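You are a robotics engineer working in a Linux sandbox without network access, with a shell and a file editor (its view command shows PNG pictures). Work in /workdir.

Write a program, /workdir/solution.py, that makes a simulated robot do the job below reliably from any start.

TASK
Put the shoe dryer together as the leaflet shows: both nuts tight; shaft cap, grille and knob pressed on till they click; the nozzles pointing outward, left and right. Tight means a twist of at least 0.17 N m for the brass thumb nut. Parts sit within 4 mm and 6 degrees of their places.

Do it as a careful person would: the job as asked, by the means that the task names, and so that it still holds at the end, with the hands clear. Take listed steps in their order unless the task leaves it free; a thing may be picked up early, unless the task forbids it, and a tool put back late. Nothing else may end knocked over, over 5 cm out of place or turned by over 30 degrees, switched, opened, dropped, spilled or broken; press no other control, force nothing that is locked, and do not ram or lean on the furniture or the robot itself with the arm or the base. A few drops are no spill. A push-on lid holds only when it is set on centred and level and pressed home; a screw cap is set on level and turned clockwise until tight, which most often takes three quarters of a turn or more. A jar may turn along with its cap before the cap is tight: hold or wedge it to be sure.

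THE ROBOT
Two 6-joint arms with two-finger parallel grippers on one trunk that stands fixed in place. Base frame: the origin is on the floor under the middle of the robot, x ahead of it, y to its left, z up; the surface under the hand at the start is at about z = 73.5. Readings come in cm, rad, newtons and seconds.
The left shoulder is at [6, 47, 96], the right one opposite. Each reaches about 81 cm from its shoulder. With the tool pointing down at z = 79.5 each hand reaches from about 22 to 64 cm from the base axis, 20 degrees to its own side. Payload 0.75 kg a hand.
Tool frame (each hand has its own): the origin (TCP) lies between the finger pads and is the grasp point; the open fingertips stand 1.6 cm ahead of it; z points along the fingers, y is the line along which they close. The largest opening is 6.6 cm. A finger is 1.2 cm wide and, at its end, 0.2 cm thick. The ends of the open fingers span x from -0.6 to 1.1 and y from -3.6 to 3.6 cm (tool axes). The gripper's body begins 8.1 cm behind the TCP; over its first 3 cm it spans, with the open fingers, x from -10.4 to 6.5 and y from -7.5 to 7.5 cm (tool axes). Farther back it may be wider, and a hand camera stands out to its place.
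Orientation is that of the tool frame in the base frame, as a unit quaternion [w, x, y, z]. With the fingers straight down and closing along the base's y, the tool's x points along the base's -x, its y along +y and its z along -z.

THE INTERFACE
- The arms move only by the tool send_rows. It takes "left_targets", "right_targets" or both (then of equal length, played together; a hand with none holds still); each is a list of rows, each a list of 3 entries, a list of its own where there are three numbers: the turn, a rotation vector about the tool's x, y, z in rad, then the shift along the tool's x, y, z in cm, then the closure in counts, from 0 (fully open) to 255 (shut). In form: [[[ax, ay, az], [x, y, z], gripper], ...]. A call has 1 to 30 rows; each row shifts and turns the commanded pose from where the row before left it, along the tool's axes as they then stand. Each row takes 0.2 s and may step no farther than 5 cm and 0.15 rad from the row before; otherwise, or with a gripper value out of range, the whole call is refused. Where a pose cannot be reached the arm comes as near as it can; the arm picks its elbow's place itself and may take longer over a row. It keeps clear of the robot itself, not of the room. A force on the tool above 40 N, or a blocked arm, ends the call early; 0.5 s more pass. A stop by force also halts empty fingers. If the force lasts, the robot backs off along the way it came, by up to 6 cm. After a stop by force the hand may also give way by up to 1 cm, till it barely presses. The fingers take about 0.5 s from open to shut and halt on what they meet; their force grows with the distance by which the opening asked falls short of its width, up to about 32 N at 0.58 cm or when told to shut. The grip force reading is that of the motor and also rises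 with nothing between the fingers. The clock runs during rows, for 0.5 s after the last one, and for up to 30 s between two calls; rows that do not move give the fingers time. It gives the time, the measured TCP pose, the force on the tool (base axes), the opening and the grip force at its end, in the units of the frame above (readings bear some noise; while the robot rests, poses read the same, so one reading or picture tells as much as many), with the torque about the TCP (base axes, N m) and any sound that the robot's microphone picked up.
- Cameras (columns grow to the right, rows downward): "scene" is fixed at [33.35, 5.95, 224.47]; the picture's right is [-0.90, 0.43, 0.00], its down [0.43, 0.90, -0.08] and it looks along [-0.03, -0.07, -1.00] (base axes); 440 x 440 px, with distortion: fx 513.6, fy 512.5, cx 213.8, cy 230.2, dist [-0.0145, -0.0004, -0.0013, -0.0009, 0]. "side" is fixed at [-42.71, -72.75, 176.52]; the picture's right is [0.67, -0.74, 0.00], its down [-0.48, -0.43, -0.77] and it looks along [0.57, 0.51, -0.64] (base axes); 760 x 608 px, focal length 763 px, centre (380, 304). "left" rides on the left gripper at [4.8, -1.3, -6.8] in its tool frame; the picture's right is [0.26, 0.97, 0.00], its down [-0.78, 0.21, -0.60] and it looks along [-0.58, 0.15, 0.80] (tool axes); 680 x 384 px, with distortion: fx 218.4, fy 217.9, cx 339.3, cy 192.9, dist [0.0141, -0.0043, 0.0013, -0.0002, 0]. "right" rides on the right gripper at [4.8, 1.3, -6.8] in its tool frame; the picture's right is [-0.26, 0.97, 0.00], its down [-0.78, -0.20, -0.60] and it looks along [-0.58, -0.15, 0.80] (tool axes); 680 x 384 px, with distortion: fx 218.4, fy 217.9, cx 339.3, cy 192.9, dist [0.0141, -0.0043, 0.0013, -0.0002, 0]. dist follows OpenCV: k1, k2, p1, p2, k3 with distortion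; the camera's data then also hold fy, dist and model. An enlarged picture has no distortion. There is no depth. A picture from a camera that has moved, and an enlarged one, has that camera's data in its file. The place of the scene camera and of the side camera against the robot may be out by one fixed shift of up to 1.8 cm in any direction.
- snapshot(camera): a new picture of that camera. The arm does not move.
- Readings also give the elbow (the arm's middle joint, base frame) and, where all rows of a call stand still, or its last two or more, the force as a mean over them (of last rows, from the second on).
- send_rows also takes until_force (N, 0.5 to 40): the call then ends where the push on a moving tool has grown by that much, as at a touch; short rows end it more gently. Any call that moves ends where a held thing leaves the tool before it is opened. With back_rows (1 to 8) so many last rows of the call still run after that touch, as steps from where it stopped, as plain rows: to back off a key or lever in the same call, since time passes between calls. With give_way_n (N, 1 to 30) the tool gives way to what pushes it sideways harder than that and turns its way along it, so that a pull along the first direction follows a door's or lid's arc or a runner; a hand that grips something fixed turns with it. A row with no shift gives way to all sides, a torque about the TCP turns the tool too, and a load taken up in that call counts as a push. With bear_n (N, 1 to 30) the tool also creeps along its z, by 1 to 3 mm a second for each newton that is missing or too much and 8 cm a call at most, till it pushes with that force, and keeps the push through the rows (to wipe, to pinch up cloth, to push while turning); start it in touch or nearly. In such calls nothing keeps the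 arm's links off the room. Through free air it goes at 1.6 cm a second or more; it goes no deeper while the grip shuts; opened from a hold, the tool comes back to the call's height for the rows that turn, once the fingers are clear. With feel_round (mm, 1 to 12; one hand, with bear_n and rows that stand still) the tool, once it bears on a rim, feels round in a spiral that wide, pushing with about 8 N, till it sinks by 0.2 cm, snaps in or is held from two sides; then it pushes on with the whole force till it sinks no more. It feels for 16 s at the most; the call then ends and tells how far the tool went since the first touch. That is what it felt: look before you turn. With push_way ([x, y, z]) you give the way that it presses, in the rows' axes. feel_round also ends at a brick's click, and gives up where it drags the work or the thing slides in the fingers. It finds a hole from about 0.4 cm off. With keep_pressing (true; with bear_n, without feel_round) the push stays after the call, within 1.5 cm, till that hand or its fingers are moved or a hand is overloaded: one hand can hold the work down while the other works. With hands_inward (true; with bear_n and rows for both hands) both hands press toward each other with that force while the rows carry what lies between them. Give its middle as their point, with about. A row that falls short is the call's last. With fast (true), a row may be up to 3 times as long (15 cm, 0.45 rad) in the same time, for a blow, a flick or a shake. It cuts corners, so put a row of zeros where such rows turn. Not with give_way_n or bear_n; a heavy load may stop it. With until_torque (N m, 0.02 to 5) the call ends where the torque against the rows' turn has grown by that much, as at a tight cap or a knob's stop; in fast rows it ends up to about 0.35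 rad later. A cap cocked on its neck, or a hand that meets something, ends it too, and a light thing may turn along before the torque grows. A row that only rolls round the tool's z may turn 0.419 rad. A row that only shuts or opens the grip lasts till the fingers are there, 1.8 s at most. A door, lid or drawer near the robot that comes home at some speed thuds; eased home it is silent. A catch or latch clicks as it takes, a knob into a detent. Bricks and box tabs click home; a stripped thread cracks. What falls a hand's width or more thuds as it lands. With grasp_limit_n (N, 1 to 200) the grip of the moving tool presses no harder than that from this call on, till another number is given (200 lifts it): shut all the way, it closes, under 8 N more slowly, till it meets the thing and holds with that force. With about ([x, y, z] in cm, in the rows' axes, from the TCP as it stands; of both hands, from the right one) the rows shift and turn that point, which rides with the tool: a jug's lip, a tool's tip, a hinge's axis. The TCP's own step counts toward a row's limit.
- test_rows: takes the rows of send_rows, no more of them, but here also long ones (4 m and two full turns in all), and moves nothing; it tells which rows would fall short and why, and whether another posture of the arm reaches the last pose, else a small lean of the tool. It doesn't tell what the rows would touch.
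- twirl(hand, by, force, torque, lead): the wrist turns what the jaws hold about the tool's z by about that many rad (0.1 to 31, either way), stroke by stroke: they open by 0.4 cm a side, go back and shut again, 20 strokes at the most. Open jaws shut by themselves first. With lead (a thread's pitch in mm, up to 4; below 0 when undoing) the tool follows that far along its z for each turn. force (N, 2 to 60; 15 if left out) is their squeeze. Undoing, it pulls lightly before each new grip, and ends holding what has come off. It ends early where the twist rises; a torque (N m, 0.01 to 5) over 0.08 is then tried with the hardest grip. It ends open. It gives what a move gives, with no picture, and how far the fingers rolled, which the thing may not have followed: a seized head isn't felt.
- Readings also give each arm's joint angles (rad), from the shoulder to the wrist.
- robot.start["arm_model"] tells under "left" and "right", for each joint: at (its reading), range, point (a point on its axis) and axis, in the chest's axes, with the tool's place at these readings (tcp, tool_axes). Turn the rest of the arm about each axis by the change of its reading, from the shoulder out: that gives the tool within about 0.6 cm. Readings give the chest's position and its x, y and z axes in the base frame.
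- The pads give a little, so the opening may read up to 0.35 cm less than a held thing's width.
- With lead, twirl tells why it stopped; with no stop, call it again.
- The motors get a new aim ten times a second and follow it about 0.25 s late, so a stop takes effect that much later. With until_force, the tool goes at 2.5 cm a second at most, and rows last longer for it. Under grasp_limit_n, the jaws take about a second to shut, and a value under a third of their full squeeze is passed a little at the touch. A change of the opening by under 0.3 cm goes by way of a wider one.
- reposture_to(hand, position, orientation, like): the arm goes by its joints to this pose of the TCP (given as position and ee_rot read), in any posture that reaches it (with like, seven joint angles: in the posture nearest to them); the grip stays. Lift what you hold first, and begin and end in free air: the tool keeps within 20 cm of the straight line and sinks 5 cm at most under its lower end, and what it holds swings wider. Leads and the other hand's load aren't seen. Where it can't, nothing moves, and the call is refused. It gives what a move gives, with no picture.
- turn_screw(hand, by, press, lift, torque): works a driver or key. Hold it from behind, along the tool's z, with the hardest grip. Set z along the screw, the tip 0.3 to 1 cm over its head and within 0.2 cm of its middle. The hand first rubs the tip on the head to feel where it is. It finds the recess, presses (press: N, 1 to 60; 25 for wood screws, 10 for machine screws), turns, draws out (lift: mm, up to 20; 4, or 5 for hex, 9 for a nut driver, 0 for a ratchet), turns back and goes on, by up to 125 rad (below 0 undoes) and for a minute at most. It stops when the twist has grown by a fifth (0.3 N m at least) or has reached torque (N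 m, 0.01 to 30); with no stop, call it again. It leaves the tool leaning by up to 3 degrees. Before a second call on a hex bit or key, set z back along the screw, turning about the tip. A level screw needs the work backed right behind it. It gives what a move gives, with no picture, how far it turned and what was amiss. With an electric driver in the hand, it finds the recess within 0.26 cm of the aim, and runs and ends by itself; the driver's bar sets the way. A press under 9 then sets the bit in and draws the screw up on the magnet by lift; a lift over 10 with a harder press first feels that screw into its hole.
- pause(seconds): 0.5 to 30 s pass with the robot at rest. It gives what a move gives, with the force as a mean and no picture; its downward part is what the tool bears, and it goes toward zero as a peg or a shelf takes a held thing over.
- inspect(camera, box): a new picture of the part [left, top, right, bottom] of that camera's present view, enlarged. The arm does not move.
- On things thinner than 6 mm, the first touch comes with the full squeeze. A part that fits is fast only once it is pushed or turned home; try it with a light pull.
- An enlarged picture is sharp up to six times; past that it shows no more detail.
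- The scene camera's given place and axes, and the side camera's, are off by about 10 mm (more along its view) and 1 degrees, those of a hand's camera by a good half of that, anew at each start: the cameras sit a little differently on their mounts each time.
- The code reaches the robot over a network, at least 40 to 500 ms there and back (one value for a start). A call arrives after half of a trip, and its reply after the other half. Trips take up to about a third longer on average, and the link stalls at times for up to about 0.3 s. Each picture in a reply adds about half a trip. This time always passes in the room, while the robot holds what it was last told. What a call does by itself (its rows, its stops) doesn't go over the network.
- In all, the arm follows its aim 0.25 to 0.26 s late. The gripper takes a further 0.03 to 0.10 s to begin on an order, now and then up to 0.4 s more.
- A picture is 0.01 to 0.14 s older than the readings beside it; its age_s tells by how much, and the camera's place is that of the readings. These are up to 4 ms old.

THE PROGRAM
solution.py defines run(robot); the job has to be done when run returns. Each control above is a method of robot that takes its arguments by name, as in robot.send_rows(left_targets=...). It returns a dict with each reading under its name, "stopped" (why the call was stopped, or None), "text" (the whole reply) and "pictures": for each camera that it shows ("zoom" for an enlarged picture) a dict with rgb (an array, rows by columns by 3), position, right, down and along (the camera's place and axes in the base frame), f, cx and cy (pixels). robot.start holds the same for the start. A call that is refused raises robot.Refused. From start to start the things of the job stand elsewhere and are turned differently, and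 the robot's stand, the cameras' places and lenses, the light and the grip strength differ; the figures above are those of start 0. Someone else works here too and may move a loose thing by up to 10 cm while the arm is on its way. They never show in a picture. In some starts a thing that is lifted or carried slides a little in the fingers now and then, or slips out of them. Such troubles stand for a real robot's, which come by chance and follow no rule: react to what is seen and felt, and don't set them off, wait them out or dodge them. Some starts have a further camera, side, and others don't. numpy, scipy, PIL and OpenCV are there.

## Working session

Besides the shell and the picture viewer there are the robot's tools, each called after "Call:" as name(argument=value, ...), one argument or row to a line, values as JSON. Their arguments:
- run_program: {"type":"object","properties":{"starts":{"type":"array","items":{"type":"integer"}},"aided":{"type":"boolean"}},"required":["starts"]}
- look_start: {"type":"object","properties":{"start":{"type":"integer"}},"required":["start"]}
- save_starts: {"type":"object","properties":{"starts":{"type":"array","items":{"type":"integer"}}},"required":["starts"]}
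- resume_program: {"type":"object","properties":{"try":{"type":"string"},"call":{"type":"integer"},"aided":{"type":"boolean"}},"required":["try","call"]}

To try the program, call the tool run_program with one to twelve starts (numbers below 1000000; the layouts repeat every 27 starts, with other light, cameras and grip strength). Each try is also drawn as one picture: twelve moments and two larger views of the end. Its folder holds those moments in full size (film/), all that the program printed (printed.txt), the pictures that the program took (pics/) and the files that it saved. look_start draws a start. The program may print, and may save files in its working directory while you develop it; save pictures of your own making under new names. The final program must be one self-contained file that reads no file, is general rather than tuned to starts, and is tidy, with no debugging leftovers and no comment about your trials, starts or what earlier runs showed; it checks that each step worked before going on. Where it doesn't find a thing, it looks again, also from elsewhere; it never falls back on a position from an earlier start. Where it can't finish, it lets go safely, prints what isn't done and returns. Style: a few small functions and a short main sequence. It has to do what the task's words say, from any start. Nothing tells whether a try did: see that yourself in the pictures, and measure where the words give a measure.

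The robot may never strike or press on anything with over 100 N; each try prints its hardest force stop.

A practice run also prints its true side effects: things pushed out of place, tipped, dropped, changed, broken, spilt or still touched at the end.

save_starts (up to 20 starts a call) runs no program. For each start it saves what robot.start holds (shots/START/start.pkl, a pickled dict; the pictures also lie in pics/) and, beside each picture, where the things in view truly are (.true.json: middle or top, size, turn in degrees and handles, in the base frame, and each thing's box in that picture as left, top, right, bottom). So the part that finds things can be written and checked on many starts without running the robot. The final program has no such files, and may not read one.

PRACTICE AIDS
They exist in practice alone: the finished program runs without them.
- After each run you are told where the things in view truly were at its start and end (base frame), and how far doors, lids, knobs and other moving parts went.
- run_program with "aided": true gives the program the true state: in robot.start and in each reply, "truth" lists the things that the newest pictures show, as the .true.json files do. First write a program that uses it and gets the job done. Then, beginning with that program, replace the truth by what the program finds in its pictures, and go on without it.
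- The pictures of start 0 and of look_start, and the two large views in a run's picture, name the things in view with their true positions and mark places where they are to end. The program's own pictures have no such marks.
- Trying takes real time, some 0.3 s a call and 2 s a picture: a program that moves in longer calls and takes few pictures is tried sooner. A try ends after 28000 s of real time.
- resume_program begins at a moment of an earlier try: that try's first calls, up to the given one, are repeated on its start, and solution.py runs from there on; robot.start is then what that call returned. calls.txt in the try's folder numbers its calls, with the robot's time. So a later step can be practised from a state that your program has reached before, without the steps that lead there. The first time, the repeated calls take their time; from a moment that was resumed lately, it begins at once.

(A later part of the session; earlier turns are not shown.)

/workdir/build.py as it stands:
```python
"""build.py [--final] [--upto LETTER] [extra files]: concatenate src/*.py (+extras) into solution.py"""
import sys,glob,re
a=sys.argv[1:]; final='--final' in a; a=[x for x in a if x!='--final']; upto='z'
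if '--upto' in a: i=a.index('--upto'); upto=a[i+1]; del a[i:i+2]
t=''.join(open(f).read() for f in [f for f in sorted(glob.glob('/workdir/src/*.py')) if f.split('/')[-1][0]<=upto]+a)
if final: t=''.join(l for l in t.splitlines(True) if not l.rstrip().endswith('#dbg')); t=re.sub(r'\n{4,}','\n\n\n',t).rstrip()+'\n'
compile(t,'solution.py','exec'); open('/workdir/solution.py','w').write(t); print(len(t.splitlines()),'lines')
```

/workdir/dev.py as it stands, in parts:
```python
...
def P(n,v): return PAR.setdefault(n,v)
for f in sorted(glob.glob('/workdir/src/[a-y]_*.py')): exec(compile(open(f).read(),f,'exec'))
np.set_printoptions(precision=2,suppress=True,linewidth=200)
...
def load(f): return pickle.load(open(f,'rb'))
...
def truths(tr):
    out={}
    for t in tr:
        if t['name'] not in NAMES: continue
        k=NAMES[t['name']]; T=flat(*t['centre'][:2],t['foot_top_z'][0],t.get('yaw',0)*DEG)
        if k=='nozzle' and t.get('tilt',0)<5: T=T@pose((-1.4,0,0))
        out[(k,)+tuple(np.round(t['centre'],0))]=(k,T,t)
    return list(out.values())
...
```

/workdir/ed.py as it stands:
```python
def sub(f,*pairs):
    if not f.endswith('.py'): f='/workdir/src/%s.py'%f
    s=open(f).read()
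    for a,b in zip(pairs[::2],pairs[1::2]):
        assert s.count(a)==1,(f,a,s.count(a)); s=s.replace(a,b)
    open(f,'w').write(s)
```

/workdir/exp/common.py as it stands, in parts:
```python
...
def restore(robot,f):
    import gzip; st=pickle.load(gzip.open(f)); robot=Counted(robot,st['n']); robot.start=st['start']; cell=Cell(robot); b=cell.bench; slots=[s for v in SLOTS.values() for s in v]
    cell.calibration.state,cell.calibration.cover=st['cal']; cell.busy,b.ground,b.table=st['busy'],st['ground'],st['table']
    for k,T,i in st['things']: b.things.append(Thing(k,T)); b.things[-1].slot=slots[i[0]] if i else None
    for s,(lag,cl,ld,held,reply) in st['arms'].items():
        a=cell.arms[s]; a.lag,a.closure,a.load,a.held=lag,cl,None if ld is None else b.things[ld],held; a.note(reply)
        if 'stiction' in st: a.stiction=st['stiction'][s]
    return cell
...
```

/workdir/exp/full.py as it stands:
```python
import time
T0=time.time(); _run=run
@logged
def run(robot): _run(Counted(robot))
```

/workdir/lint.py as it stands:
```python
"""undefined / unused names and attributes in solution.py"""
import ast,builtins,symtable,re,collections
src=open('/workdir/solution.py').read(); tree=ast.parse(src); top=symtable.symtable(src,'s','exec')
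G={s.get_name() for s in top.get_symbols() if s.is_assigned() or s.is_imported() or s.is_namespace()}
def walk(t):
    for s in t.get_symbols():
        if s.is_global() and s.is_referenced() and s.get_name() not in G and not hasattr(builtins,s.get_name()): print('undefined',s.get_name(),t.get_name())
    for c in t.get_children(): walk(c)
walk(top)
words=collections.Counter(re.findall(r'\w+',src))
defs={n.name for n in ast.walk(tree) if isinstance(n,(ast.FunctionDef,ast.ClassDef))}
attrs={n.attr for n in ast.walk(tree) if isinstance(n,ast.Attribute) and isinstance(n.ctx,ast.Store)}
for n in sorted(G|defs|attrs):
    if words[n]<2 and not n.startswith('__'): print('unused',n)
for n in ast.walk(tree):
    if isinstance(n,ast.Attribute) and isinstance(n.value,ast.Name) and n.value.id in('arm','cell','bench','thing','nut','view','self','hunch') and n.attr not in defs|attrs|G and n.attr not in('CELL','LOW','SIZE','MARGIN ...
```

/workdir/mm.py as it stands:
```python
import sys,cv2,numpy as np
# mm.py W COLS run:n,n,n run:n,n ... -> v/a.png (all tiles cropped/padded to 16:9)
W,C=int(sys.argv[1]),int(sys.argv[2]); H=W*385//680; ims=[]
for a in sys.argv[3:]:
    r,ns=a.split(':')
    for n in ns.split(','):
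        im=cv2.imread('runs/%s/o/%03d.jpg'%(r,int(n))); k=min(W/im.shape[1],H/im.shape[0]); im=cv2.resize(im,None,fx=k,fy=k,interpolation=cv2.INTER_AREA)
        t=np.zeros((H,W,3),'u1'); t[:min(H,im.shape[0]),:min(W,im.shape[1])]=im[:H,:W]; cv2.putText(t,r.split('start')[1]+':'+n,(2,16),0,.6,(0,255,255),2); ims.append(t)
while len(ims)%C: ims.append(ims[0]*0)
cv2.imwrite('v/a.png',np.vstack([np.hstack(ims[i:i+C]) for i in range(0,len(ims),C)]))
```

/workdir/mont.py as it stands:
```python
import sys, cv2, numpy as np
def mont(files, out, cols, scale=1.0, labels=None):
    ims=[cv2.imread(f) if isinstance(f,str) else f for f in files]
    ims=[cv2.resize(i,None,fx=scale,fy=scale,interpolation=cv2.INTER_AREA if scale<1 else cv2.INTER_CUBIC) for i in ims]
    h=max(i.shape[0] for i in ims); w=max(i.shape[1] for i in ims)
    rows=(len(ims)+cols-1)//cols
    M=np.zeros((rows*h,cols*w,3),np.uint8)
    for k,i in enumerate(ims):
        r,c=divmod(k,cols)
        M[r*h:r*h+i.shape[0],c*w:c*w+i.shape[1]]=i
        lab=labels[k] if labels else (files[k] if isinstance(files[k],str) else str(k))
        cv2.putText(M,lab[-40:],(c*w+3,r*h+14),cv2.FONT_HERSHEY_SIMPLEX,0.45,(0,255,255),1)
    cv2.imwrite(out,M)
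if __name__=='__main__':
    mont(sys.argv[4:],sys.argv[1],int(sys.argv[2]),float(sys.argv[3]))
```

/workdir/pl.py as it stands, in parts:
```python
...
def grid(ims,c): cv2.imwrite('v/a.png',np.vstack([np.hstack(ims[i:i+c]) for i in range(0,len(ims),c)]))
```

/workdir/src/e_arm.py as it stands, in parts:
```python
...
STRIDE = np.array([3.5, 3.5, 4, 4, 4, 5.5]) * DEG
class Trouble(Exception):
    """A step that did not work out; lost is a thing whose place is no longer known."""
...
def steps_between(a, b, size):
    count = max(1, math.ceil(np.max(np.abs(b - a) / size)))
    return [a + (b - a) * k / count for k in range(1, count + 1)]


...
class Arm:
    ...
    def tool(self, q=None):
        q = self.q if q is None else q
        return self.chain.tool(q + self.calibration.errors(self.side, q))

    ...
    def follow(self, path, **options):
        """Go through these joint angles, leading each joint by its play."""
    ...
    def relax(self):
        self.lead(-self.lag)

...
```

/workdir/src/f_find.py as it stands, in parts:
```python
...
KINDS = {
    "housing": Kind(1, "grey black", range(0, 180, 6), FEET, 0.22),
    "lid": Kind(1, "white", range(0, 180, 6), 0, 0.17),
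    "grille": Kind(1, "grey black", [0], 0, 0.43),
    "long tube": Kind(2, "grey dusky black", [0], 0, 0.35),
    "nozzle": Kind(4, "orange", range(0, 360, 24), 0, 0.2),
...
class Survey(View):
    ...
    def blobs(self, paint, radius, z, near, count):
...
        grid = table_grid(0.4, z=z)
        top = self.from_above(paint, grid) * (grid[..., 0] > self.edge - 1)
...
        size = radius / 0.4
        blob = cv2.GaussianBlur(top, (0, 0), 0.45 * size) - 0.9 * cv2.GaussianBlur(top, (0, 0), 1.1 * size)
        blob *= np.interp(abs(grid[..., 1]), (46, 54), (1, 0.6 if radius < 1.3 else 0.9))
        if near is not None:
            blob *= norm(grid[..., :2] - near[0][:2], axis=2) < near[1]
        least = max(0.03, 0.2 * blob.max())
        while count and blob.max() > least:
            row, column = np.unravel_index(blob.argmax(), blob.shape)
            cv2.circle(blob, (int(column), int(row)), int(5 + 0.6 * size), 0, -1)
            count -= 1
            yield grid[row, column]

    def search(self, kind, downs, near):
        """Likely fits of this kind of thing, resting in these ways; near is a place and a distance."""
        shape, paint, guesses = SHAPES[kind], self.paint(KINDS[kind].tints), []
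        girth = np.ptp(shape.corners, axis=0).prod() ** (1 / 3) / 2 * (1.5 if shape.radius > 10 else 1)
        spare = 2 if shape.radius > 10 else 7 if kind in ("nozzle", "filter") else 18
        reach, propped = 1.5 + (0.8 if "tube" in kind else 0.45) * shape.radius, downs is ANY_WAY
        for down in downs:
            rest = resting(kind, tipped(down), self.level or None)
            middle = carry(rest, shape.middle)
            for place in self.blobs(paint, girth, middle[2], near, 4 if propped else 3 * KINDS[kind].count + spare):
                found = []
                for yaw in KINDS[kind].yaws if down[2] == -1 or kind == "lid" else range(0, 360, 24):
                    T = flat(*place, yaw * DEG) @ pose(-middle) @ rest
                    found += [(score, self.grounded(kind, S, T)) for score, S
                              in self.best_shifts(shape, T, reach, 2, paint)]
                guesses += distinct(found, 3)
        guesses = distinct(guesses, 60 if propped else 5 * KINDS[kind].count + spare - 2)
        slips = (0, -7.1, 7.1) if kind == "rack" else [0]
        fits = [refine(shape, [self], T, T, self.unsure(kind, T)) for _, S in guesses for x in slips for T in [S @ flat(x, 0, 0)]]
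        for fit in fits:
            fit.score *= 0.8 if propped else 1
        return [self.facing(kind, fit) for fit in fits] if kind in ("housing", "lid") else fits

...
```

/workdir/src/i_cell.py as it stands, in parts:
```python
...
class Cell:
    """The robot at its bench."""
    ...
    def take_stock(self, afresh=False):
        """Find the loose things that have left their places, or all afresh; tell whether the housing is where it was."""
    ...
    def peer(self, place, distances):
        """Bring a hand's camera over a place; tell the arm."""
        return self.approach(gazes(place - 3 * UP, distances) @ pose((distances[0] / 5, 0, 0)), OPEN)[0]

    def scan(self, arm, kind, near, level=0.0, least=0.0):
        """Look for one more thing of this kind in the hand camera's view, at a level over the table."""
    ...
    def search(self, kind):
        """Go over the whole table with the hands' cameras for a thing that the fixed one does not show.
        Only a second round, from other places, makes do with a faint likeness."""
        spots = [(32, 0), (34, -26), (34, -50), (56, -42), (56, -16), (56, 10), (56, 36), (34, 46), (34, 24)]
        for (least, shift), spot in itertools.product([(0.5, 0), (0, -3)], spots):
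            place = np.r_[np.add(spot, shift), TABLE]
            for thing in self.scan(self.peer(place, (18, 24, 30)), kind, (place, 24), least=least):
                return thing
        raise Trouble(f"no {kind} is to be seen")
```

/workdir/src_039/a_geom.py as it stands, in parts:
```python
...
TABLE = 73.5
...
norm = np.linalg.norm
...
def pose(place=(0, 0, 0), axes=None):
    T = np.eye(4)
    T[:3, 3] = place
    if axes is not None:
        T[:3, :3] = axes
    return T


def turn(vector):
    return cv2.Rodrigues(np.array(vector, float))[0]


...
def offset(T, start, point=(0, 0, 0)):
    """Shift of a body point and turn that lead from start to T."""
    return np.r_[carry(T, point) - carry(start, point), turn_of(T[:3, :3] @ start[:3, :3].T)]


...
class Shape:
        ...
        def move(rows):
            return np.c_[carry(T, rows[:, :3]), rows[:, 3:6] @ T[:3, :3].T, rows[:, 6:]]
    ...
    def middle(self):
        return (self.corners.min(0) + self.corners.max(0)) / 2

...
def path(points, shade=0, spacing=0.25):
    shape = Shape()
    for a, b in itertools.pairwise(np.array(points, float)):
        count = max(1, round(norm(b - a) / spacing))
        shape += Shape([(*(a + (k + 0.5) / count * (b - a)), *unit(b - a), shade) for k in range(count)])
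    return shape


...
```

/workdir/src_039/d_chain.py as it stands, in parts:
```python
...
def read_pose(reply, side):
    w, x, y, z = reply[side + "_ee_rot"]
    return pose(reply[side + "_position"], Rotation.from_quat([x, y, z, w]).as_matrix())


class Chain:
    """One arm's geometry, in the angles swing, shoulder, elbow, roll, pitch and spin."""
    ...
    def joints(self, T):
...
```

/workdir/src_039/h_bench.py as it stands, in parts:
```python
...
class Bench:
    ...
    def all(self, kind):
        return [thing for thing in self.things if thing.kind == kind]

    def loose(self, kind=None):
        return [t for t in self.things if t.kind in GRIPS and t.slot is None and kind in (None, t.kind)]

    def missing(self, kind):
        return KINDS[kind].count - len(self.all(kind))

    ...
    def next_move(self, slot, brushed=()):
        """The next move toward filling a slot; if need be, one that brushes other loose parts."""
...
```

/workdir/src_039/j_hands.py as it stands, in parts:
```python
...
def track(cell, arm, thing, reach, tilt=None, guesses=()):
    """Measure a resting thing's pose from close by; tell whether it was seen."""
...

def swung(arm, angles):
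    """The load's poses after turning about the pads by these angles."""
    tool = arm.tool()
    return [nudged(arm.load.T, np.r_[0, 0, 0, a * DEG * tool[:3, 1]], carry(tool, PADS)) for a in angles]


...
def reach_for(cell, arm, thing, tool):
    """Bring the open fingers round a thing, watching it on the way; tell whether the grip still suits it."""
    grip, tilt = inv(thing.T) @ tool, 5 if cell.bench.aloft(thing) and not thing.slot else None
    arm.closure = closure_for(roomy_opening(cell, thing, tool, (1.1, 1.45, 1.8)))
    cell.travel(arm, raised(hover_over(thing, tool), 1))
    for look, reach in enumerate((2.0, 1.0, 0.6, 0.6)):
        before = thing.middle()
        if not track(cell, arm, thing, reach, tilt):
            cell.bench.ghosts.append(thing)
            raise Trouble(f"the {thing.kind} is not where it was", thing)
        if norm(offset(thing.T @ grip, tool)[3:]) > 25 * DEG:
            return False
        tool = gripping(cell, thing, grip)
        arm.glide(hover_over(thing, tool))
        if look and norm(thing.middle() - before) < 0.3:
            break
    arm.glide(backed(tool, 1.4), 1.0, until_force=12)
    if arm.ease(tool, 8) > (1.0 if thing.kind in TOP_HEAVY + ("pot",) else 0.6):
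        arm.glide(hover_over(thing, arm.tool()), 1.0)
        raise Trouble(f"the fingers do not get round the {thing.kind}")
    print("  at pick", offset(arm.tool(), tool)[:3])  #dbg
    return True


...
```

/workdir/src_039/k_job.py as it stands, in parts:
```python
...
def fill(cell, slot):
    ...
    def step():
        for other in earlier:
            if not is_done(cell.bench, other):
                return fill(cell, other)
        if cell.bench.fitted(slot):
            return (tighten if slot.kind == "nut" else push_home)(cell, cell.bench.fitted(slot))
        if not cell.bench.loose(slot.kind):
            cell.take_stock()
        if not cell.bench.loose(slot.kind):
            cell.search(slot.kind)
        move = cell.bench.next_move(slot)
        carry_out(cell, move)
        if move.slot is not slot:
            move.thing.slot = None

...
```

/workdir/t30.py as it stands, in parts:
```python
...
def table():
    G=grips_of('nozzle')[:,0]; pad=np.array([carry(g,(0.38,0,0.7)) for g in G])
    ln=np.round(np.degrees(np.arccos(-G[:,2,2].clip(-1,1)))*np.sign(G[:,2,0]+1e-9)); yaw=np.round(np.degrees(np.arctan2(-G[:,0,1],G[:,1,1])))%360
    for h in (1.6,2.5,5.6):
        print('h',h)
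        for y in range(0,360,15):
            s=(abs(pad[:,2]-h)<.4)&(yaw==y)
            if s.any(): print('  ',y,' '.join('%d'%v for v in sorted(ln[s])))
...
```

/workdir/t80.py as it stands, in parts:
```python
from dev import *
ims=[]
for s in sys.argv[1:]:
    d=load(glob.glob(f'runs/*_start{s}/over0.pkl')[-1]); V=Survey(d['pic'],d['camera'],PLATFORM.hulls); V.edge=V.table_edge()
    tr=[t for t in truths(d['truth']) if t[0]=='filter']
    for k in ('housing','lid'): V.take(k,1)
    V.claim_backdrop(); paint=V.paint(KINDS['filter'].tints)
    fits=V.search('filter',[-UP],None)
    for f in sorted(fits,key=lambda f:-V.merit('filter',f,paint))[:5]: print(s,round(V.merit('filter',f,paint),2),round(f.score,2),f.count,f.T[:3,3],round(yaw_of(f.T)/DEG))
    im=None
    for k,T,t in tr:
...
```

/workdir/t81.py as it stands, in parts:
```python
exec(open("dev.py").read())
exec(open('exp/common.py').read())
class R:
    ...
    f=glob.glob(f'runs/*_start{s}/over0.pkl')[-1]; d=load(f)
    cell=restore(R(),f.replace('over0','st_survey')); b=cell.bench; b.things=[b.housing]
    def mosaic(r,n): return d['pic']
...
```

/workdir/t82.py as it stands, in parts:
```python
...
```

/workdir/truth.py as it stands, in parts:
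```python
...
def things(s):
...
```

```bash
cd /workdir && grep -n "short_row" src/e_arm.py | head -3 && python - <<'E'
from ed import sub
sub('f_find','''        """Places at the height z where patches of paint of about this radius lie."""''','''        """Places at the height z where patches of paint of about this radius lie, but not the strip of floor along the table."""''',
'''(grid[..., 0] > self.edge - 1)
        size''','''(grid[..., 0] > self.edge - 1)
        top -= cv2.morphologyEx(top, cv2.MORPH_OPEN, np.ones((1, 25))) * (grid[..., 0] < self.edge + 4)
        size''')
sub('i_cell','''        self.calibration.settled = True
''','''        self.calibration.settled, self.edge = True, None
''')
E
python t82.py 334 335 | cut -c1-150
cat > t83.py <<'E'
exec(open("dev.py").read())
exec(open('exp/common.py').read())
import io,contextlib
cv2.setNumThreads(1)
class R:
    start=None; Refused=Exception
def show(*a): pass
def audit(c,v): pass
fs={f.split('start')[1].split('/')[0]:f for f in sorted(glob.glob('runs/03[2-9]*/over0.pkl')) if os.path.exists(f.replace('over0','st_survey'))}
for s,f in list(fs.items())[int(sys.argv[1])::2]:
    d=load(f); tr=truths(d['truth'])
    try: cell=restore(R(),f.replace('over0','st_survey'))
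    except Exception as e: print(s,'norestore',e); continue
    b=cell.bench; b.things=[b.housing]
    def mosaic(r,n): return d['pic']
    with contextlib.redirect_stdout(io.StringIO()): cell.take_stock()
    bad=[(k,np.round(t['centre'][:2]).tolist()) for k,T,t in tr if min([norm((x.middle()-t['centre'])[:2]) for x in b.all(k)],default=99)>(1.5 if k!='nozzle' else 3.5)]
    print(s,'L%d'%(int(s)%27),cell.edge,bad,[k for k in KINDS if b.missing(k)],flush=True)
E
(timeout 500 python t83.py 0 > /tmp/r0.txt 2>&1 & timeout 500 python t83.py 1 > /tmp/r1.txt 2>&1; wait); cat /tmp/r0.txt /tmp/r1.txt | wc -l; cat /tmp/r0.txt /tmp/r1.txt | grep -v "\[\] \[\]"
```

```text
66:        self.short_row = int(short[1]) if short else 0
95:            last = self.chain.tool(self.q) if self.short_row else path[len(steps) - 1]
96:            ahead = min(path[self.short_row or len(steps):], ahead[1:], key=len)
334 22.5 [0.57 0.57 0.57] [(61, -8), (25, -2), (48, 62), (59, 53), (36, 40), (32, 40), (26, 30), (23, 25), (35, 36), (25, 25), (31, 36), (23, 29), (44
334 23.5 [0.57 0.57 0.57] [(61, -8), (25, -2), (48, 62), (59, 53), (36, 40), (26, 30), (32, 40), (25, 25), (35, 36), (31, 36), (23, 28), (23, 25), (44
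334 24.5 [0.57 0.57 0.57] [(25, -2), (61, -8), (48, 62), (25, 25), (25, 30), (59, 53), (36, 40), (32, 40), (35, 36), (31, 36), (44, -67), (60, 62), (3
334 25.5 [0.57 0.57 0.57] [(61, -8), (25, -2), (25, 25), (26, 30), (48, 62), (59, 53), (36, 40), (32, 40), (35, 36), (31, 36), (44, -67), (60, 62), (3
334 26.5 [0.57 0.57 0.57] [(61, -8), (48, 62), (59, 53), (36, 40), (26, 30), (32, 40), (35, 36), (26, 26), (31, 36), (26, -2), (44, -67), (60, 62), (3
334 27.5 [0.57 0.57 0.57] [(61, -8), (48, 62), (59, 53), (36, 40), (32, 40), (35, 36), (31, 36), (44, -67), (60, 62), (33, -70), (27, 30), (27, 27), (
335 22.0 [0.58 0.57 0.57] [(65, -27), (47, 52), (37, -21), (23, 40), (36, 36), (33, 36), (34, 31), (37, 32), (33, 25), (46, 44), (44, -62), (37, -59),
335 23.0 [0.58 0.57 0.57] [(65, -27), (47, 52), (37, -21), (23, 40), (36, 36), (33, 36), (34, 31), (37, 32), (33, 25), (46, 44), (44, -62), (37, -59),
335 24.0 [0.58 0.57 0.57] [(65, -27), (47, 52), (37, -21), (36, 36), (33, 36), (34, 31), (37, 32), (23, 41), (33, 25), (46, 44), (44, -62), (37, -59),
335 25.0 [0.58 0.57 0.57] [(65, -27), (47, 52), (37, -21), (36, 36), (33, 36), (34, 31), (37, 32), (33, 25), (46, 44), (44, -62), (37, -59), (33, -58)
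335 26.0 [0.58 0.57 0.57] [(65, -27), (47, 52), (37, -21), (36, 36), (33, 36), (34, 31), (37, 32), (33, 25), (46, 44), (44, -62), (37, -59), (33, -58)
335 27.0 [0.58 0.57 0.57] [(65, -27), (47, 52), (37, -21), (36, 36), (33, 36), (34, 31), (37, 32), (33, 25), (46, 44), (44, -62), (37, -59), (33, -58)
51
93 L12 25.0 [('filter', [39.0, 45.0]), ('filter', [38.0, 41.0])] []
103 L22 20.5 [('filter', [34.0, 30.0])] ['filter']
97 L16 26.5 [('filter', [38.0, 48.0]), ('pot', [42.0, 58.0]), ('filter', [40.0, 43.0]), ('lid', [55.0, 46.0])] []
182 L20 22.5 [('filter', [31.0, 42.0]), ('filter', [29.0, 38.0]), ('pot', [58.0, 8.0])] ['filter', 'pot']
242 L26 26.0 [('filter', [37.0, 31.0]), ('filter', [39.0, 27.0])] ['filter']
81 L0 20.0 [] ['rack']
91 L10 25.5 [('long tube', [61.0, -0.0])] ['long tube']
96 L15 20.0 [] ['grille']
99 L18 24.0 [('filter', [36.0, 38.0]), ('filter', [34.0, 34.0]), ('lid', [50.0, 32.0])] []
88 L7 20.5 [('short tube', [58.0, 0.0])] ['short tube']
166 L4 20.0 [] ['knob']
171 L9 22.0 [('filter', [28.0, 38.0])] []
194 L5 25.5 [] ['nut']
232 L16 26.5 [('filter', [38.0, 48.0]), ('pot', [42.0, 58.0]), ('filter', [40.0, 43.0]), ('lid', [55.0, 46.0]), ('long tube', [72.0, -8.0])] []
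328 L4 20.0 [] ['knob']
345 L21 25.5 [] ['grille']
```

```bash
cd /workdir && sed 's#/workdir/src/#/workdir/src_039/#' dev.py > dev_old.py && sed 's/dev.py/dev_old.py/; s/^for s,f in list(fs.items())\[int(sys.argv\[1\])::2\]:/for s,f in [(s,fs[s]) for s in sys.argv[1:]]:/' t83.py > t84.py && (python t84.py 93 103 97 182 242 81 91 96 > /tmp/r0.txt 2>&1 & python t84.py 99 88 171 194 232 345 > /tmp/r1.txt 2>&1; wait); cat /tmp/r0.txt /tmp/r1.txt; for s in 036_start103 036_start182 036_start242 036_start194 039_start345; do echo $s; awk '/saved survey/{exit} /AUDIT/{print}' runs/$s/log.txt; awk '/saved survey/{f=1} /^SITE/{exit} f&&/found/{print}' runs/$s/log.txt; done
```

```text
93 L12 25.0 [('filter', [39.0, 45.0]), ('filter', [38.0, 41.0])] []
103 L22 20.5 [('filter', [34.0, 30.0])] ['filter']
97 L16 26.5 [('filter', [38.0, 48.0]), ('pot', [42.0, 58.0]), ('filter', [40.0, 43.0]), ('lid', [55.0, 46.0])] []
182 L20 22.5 [('filter', [31.0, 42.0]), ('filter', [29.0, 38.0]), ('pot', [58.0, 8.0])] ['filter', 'pot']
242 L26 26.0 [('filter', [37.0, 31.0]), ('filter', [39.0, 27.0])] ['filter']
81 L0 20.0 [] ['rack']
91 L10 25.5 [('long tube', [61.0, -0.0])] ['long tube']
96 L15 20.0 [] ['grille']
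99 L18 24.0 [('filter', [36.0, 38.0]), ('filter', [34.0, 34.0]), ('lid', [50.0, 32.0])] []
88 L7 20.5 [('short tube', [58.0, 0.0])] ['short tube']
171 L9 22.0 [('filter', [28.0, 38.0])] []
194 L5 25.5 [] ['nut']
232 L16 26.5 [('filter', [38.0, 48.0]), ('pot', [42.0, 58.0]), ('filter', [40.0, 43.0]), ('lid', [55.0, 46.0]), ('long tube', [72.0, -8.0])] []
345 L21 25.5 [] ['grille']
036_start103
  AUDIT filter [34.1 29.5 76.5] 0 4.6
  found filter 0.48 [34.24 29.53 74.1 ] 1.0
036_start182
  AUDIT filter [30.8 41.9 76.5] 0 99
  AUDIT filter [29.2 37.8 76.5] 0 99
  AUDIT pot [58.5  8.2 75.6] 0 30.9
  found filter 0.44 [29.19 38.11 74.1 ] 1.0
  found filter 0.46 [30.66 42.18 74.1 ] 1.0
  found pot 0.46 [59.02  8.72 73.5 ] 1.0
036_start242
  AUDIT filter [37.  30.7 76.5] 0 99
  AUDIT filter [38.9 26.8 76.5] 0 99
  found filter 0.64 [39.23 26.46 74.1 ] 1.0
  found filter 0.56 [37.44 30.44 74.1 ] 1.0
036_start194
  found nut 0.67 [ 30.26 -31.87  73.5 ] 1.0
039_start345
  found grille 0.51 [ 37.82 -30.3   73.5 ] 1.0
```

```bash
cd /workdir && sed -n 58,63p runs/039_start334/log.txt; sed -n 93,97p runs/039_start334/log.txt; grep -c "no way to get" runs/0[23]*_start*/log.txt | grep -v ":0" | while IFS=: read f n; do echo $f $n $(grep -c "put together" $f); done; python t80.py 182 242 103 171 | grep -v found; cp v/a.png v/b.png; python mm.py 600 2 039_start334:$(sed -n 62p runs/039_start334/log.txt | sed 's/.*\[o0*\([0-9]*\).*/\1/'),$(sed -n 96p runs/039_start334/log.txt | sed 's/.*\[o0*\([0-9]*\).*/\1/'); python -c "
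import cv2,numpy as np
a=cv2.imread('v/a.png'); b=cv2.imread('v/b.png'); b=np.hstack([b[:800],b[800:]]); b=cv2.resize(b,(a.shape[1],a.shape[1]//2),interpolation=cv2.INTER_AREA); cv2.imwrite('v/a.png',np.vstack([a,b]))"
```

```text
  travel left [52.4 36.  91.5] risk 0.6 18
     [o012] c57
  travel left [30.4 46.  91.5] risk 0.5 14
  found filter 0.53 [33.62 39.8  74.1 ] 1.0
     [o013] c59
  travel left [28.4  0.  91.5] risk 0.6 18
     [o027] c92
  travel right [43.41  5.62 89.09] risk 0.6 17
  found filter 0.56 [73.89  8.01 74.1 ] 1.0
     [o028] c94
SITE [49.15  2.54 73.7 ] [35.15  2.54 73.7 ]
runs/020_start7/log.txt 12 0
runs/020_start9/log.txt 6 0
runs/029_start28/log.txt 8 0
runs/029_start31/log.txt 1 1
runs/030_start29/log.txt 17 0
runs/030_start34/log.txt 9 0
runs/030_start38/log.txt 11 0
runs/030_start40/log.txt 7 0
runs/032_start86/log.txt 10 0
runs/033_start103/log.txt 15 0
runs/034_start182/log.txt 4 0
runs/035_start189/log.txt 10 0
runs/035_start195/log.txt 14 0
runs/038_start208/log.txt 1 0
runs/038_start276/log.txt 1 0
runs/038_start287/log.txt 1 0
runs/039_start334/log.txt 3 1
182 0.05 0.25 359 [ 61.39 -35.27  74.1 ] 132
182 0.04 0.32 140 [41.33 57.2  74.1 ] 83
182 0.03 0.21 193 [43.96 54.27 74.1 ] 177
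182 0.03 0.16 303 [ 77.41 -58.33  74.1 ] 91
182 0.03 0.16 303 [ 77.42 -58.33  74.1 ] 91
 true [30.8 41.9 74.1] 0.0 0.02 327 [30.79 42.54 74.1 ] -21
 true [29.2 37.8 74.1] 0.0 0.04 303 [28.85 36.54 74.1 ] -20
242 0.34 0.38 356 [ 45.6  -51.07  74.1 ] 110
242 0.25 0.28 356 [ 24.86 -55.01  74.1 ] 92
242 0.24 0.32 308 [ 42.31 -50.18  74.1 ] 20
242 0.24 0.29 308 [ 42.71 -51.28  74.1 ] 21
242 0.2 0.23 169 [ 25.69 -63.99  74.1 ] 91
 true [37.  30.7 74.1] 0.55 0.59 316 [37.49 30.52 74.1 ] 26
 true [38.9 26.8 74.1] 0.69 0.73 363 [39.37 26.55 74.1 ] 26
103 0.56 0.59 304 [34.4  24.95 74.1 ] 178
103 0.56 0.59 304 [34.4  24.95 74.1 ] -1
103 0.44 0.47 304 [34.43 29.34 74.1 ] -1
103 0.44 0.46 312 [34.45 25.13 74.1 ] 167
103 0.35 0.37 315 [34.77 26.49 74.1 ] 166
 true [34.1 29.5 74.1] 0.44 0.47 304 [34.43 29.34 74.1 ] -1
 true [34.  25.1 74.1] 0.56 0.59 304 [34.4  24.95 74.1 ] -1
171 0.5 0.53 303 [28.96 34.48 74.1 ] 11
171 0.48 0.52 312 [30.31 39.19 74.1 ] 11
171 0.14 0.19 336 [28.92 34.79 74.1 ] 2
171 0.09 0.17 303 [ 32.4  -39.53  74.1 ] -3
171 0.09 0.17 303 [ 33.09 -39.35  74.1 ] 21
 true [28.3 37.9 74.1] 0.64 0.69 312 [28.1  38.79 74.1 ] 10
 true [29.1 33.6 74.1] 0.5 0.53 303 [28.96 34.48 74.1 ] 11
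```

View /workdir/v/a.png

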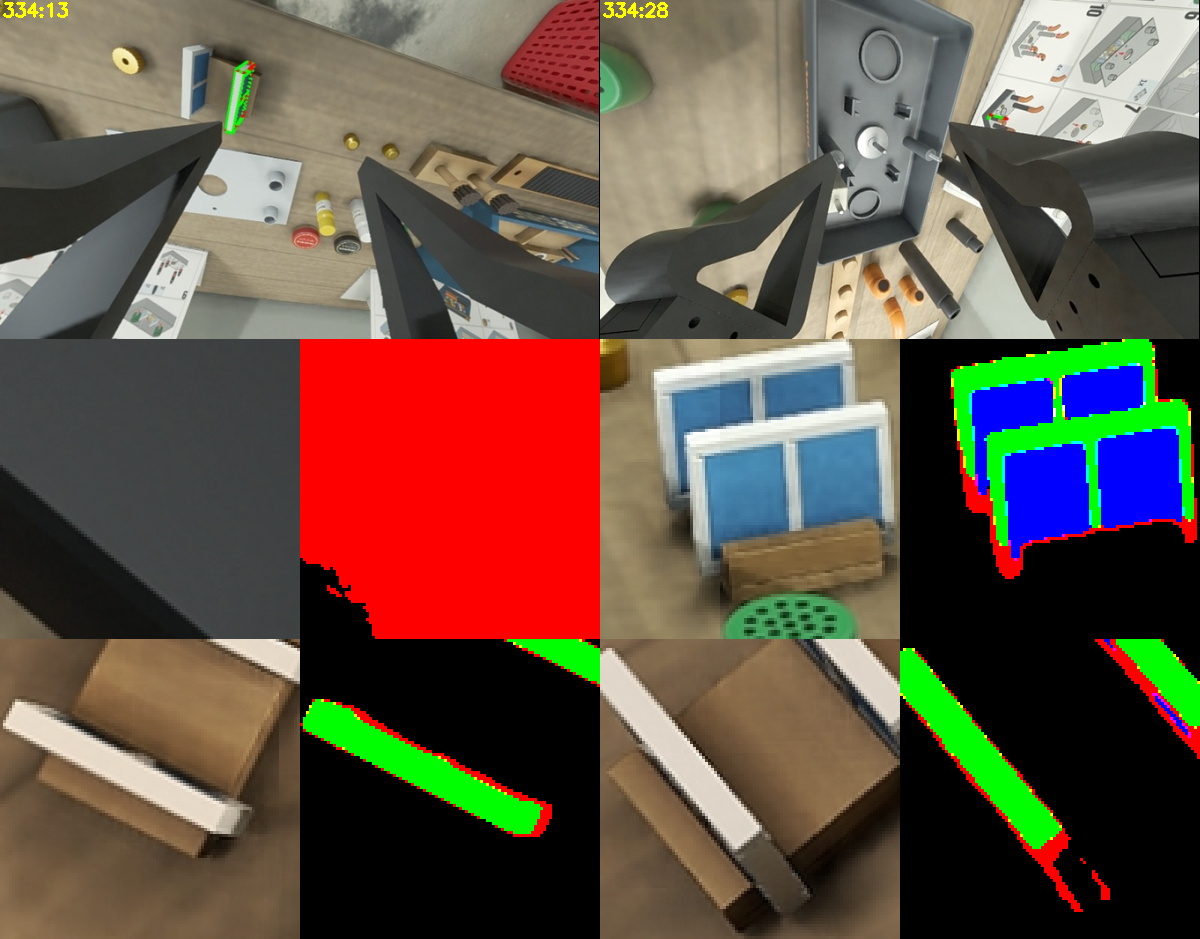

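```bash
cd /workdir && python - <<'E'
from ed import sub
sub('f_find','''7 if kind in ("nozzle", "filter") else 18''','''7 if kind == "nozzle" else 18''',
'''least = max(0.03, 0.2 * blob.max())''','''least = max(0.03, 0.12 * blob.max())''',
'''slips = (0, -7.1, 7.1) if kind == "rack" else [0]''','''slips = {"rack": (0, -7.1, 7.1), "filter": (0, -2, 2)}.get(kind, [0])''')
sub('i_cell','''        """Go over the whole table with the hands' cameras for a thing that the fixed one does not show.
        Only a second round, from other places, makes do with a faint likeness."""
        spots = [(32, 0), (34, -26), (34, -50), (56, -42), (56, -16), (56, 10), (56, 36), (34, 46), (34, 24)]
        for (least, shift), spot in itertools.product([(0.5, 0), (0, -3)], spots):
            place = np.r_[np.add(spot, shift), TABLE]
            for thing in self.scan(self.peer(place, (18, 24, 30)), kind, (place, 24), least=least):
                return thing
''','''        """Go over the whole table with the hands' cameras for a thing that the fixed one does not show, and
        look twice at a find. Only a second round, from other places, makes do with a faint likeness."""
        spots = np.array([(32, 0), (34, -26), (34, -50), (56, -42), (56, -16), (56, 10), (56, 36), (34, 46), (34, 24)])
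        first = norm(spots - self.arms[self.busy].tool()[:2, 3], axis=1).argmin() if self.busy else 0
        for (least, shift), spot in itertools.product([(0.44, 0), (0, -3)], np.roll(spots, -first, 0)):
            place = np.r_[spot + shift, TABLE]
            for glimpse in self.scan(self.peer(place, (18, 24, 30)), kind, (place, 24), least=least):
                arm = self.peer(glimpse.middle(), np.array([11, 17, 23, 29]) + glimpse.shape.radius)
                self.bench.things.remove(glimpse)
                for thing in self.scan(arm, kind, (glimpse.middle(), 6), least=least):
                    return thing
''')
sub('j_hands','''def swung(arm, angles):''','''def expect(cell, arm, thing, reach, tilt=None):
    """Track a thing that has to be there."""
    if not track(cell, arm, thing, reach, tilt):
        cell.bench.ghosts.append(thing)
        raise Trouble(f"the {thing.kind} is not where it was", thing)


def swung(arm, angles):''','''        if not track(cell, arm, thing, reach, tilt):
            cell.bench.ghosts.append(thing)
            raise Trouble(f"the {thing.kind} is not where it was", thing)
        if norm(offset(thing.T @ grip''','''        expect(cell, arm, thing, reach, tilt)
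        if norm(offset(thing.T @ grip''')
sub('k_job','''        move = cell.bench.next_move(slot)
''','''        move = cell.bench.next_move(slot)
        for doubtful in cell.bench.loose(slot.kind) if move.cost == np.inf else []:
            expect(cell, cell.peer(doubtful.middle(), (14, 20, 28)), doubtful, 2.0)
''')
E
python t80.py 242 103 171 | grep -v found
(timeout 560 python t83.py 0 > /tmp/r0.txt 2>&1 & timeout 560 python t83.py 1 > /tmp/r1.txt 2>&1; wait); cat /tmp/r0.txt /tmp/r1.txt | wc -l; cat /tmp/r0.txt /tmp/r1.txt | grep -v "\[\] \[\]"
```

```text
242 0.69 0.73 364 [39.37 26.55 74.1 ] 26
242 0.69 0.73 363 [39.37 26.55 74.1 ] 26
242 0.55 0.59 316 [37.49 30.52 74.1 ] 26
242 0.55 0.58 362 [40.06 26.88 74.1 ] 26
242 0.49 0.52 367 [38.69 26.23 74.1 ] 26
 true [37.  30.7 74.1] 0.55 0.59 316 [37.49 30.52 74.1 ] 26
 true [38.9 26.8 74.1] 0.69 0.73 363 [39.37 26.55 74.1 ] 26
103 0.56 0.59 304 [34.4  24.95 74.1 ] 178
103 0.56 0.59 304 [34.4  24.95 74.1 ] -1
103 0.44 0.47 304 [34.43 29.34 74.1 ] -1
103 0.43 0.46 311 [34.43 25.04 74.1 ] 166
103 0.35 0.37 315 [34.77 26.49 74.1 ] 166
 true [34.1 29.5 74.1] 0.44 0.47 304 [34.43 29.34 74.1 ] -1
 true [34.  25.1 74.1] 0.56 0.59 304 [34.4  24.95 74.1 ] -1
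171 0.64 0.69 312 [28.1  38.79 74.1 ] 10
171 0.51 0.55 312 [28.97 38.95 74.1 ] 11
171 0.5 0.53 303 [28.96 34.48 74.1 ] 11
171 0.48 0.52 330 [30.31 39.19 74.1 ] 11
171 0.48 0.52 312 [30.31 39.19 74.1 ] 11
 true [28.3 37.9 74.1] 0.64 0.69 312 [28.1  38.79 74.1 ] 10
 true [29.1 33.6 74.1] 0.5 0.53 303 [28.96 34.48 74.1 ] 11
51
93 L12 25.0 [('filter', [39.0, 45.0]), ('filter', [38.0, 41.0])] []
103 L22 20.5 [('filter', [34.0, 30.0])] ['filter']
97 L16 26.5 [('filter', [38.0, 48.0]), ('pot', [42.0, 58.0]), ('filter', [40.0, 43.0]), ('lid', [55.0, 46.0])] []
182 L20 22.5 [('filter', [31.0, 42.0]), ('filter', [29.0, 38.0]), ('pot', [58.0, 8.0])] ['filter', 'pot']
81 L0 20.0 [] ['rack']
91 L10 25.5 [('long tube', [61.0, -0.0])] ['long tube']
96 L15 20.0 [] ['grille']
99 L18 24.0 [('filter', [36.0, 38.0]), ('filter', [34.0, 34.0]), ('lid', [50.0, 32.0])] []
88 L7 20.5 [('short tube', [58.0, 0.0])] ['short tube']
166 L4 20.0 [] ['knob']
194 L5 25.5 [] ['nut']
232 L16 26.5 [('filter', [38.0, 48.0]), ('pot', [42.0, 58.0]), ('filter', [40.0, 43.0]), ('lid', [55.0, 46.0]), ('long tube', [72.0, -8.0])] []
328 L4 20.0 [] ['knob']
345 L21 25.5 [] ['grille']
```

```bash
cd /workdir && python - <<'E'
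from ed import sub
sub('i_cell','''                arm = self.peer(glimpse.middle(), np.array([11, 17, 23, 29]) + glimpse.shape.radius)
                self.bench.things.remove(glimpse)
''','''                self.bench.things.remove(glimpse)
                arm = self.peer(glimpse.middle(), np.array([11, 17, 23, 29]) + glimpse.shape.radius)
''')
E
cat > t85.py <<'E'
exec(open("dev.py").read())
s=load('shots/0/start.pkl')
class Fake:
    start=s
    def __init__(z): z.T=read_pose(s,'right'); z.ch=Chain(s,'right'); z.n=0
    def send_rows(z,right_targets,**k):
        z.n+=1; text=''
        assert 1<=len(right_targets)<=30
        for i,(a,p,g) in enumerate(right_targets):
            assert norm(a)<=.15 and norm(p)<=5
            z.T=z.T@pose(p,turn(np.array(a))); q=z.ch.joints(z.T)
            if q[4]>2.2: q[4]=2.2; z.T=z.ch.tool(q); text='right hand out of reach, approached as far as the arm can: row %d (row %d: joint 5'%(i+1,i+1); break
        x,y,zz,w=Rotation.from_matrix(z.T[:3,:3]).as_quat()
        return dict(s,right_position=z.T[:3,3],right_ee_rot=[w,x,y,zz],text=text,stopped=None)
f=Fake(); c=Cell(f); a=c.arms['right']; q0=a.q.copy(); q1=q0+(0.5,-.3,-.6,0,.95,1.5); q2=q0+(-1.5,0,0,0,0,-2)
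a.follow(steps_between(q0,q1,STRIDE)+steps_between(q1,q2,STRIDE)); print(f.n,a.q-q2)
a.follow(steps_between(a.q,q0,STRIDE/2)); print(f.n,a.q-q0)
a.relax(); print(f.n,a.q-q0)
E
python t85.py; python build.py exp/common.py exp/full.py && python lint.py; rm -rf src_040; cp -r src src_040
```

```text
12 [-0.    0.02  0.01 -0.   -0.   -0.  ]
14 [ 0.01 -0.02 -0.01 -0.02  0.01  0.02]
15 [ 0.01  0.   -0.02 -0.02  0.01  0.01]
2717 lines
unused START
unused brief
unused restore
```

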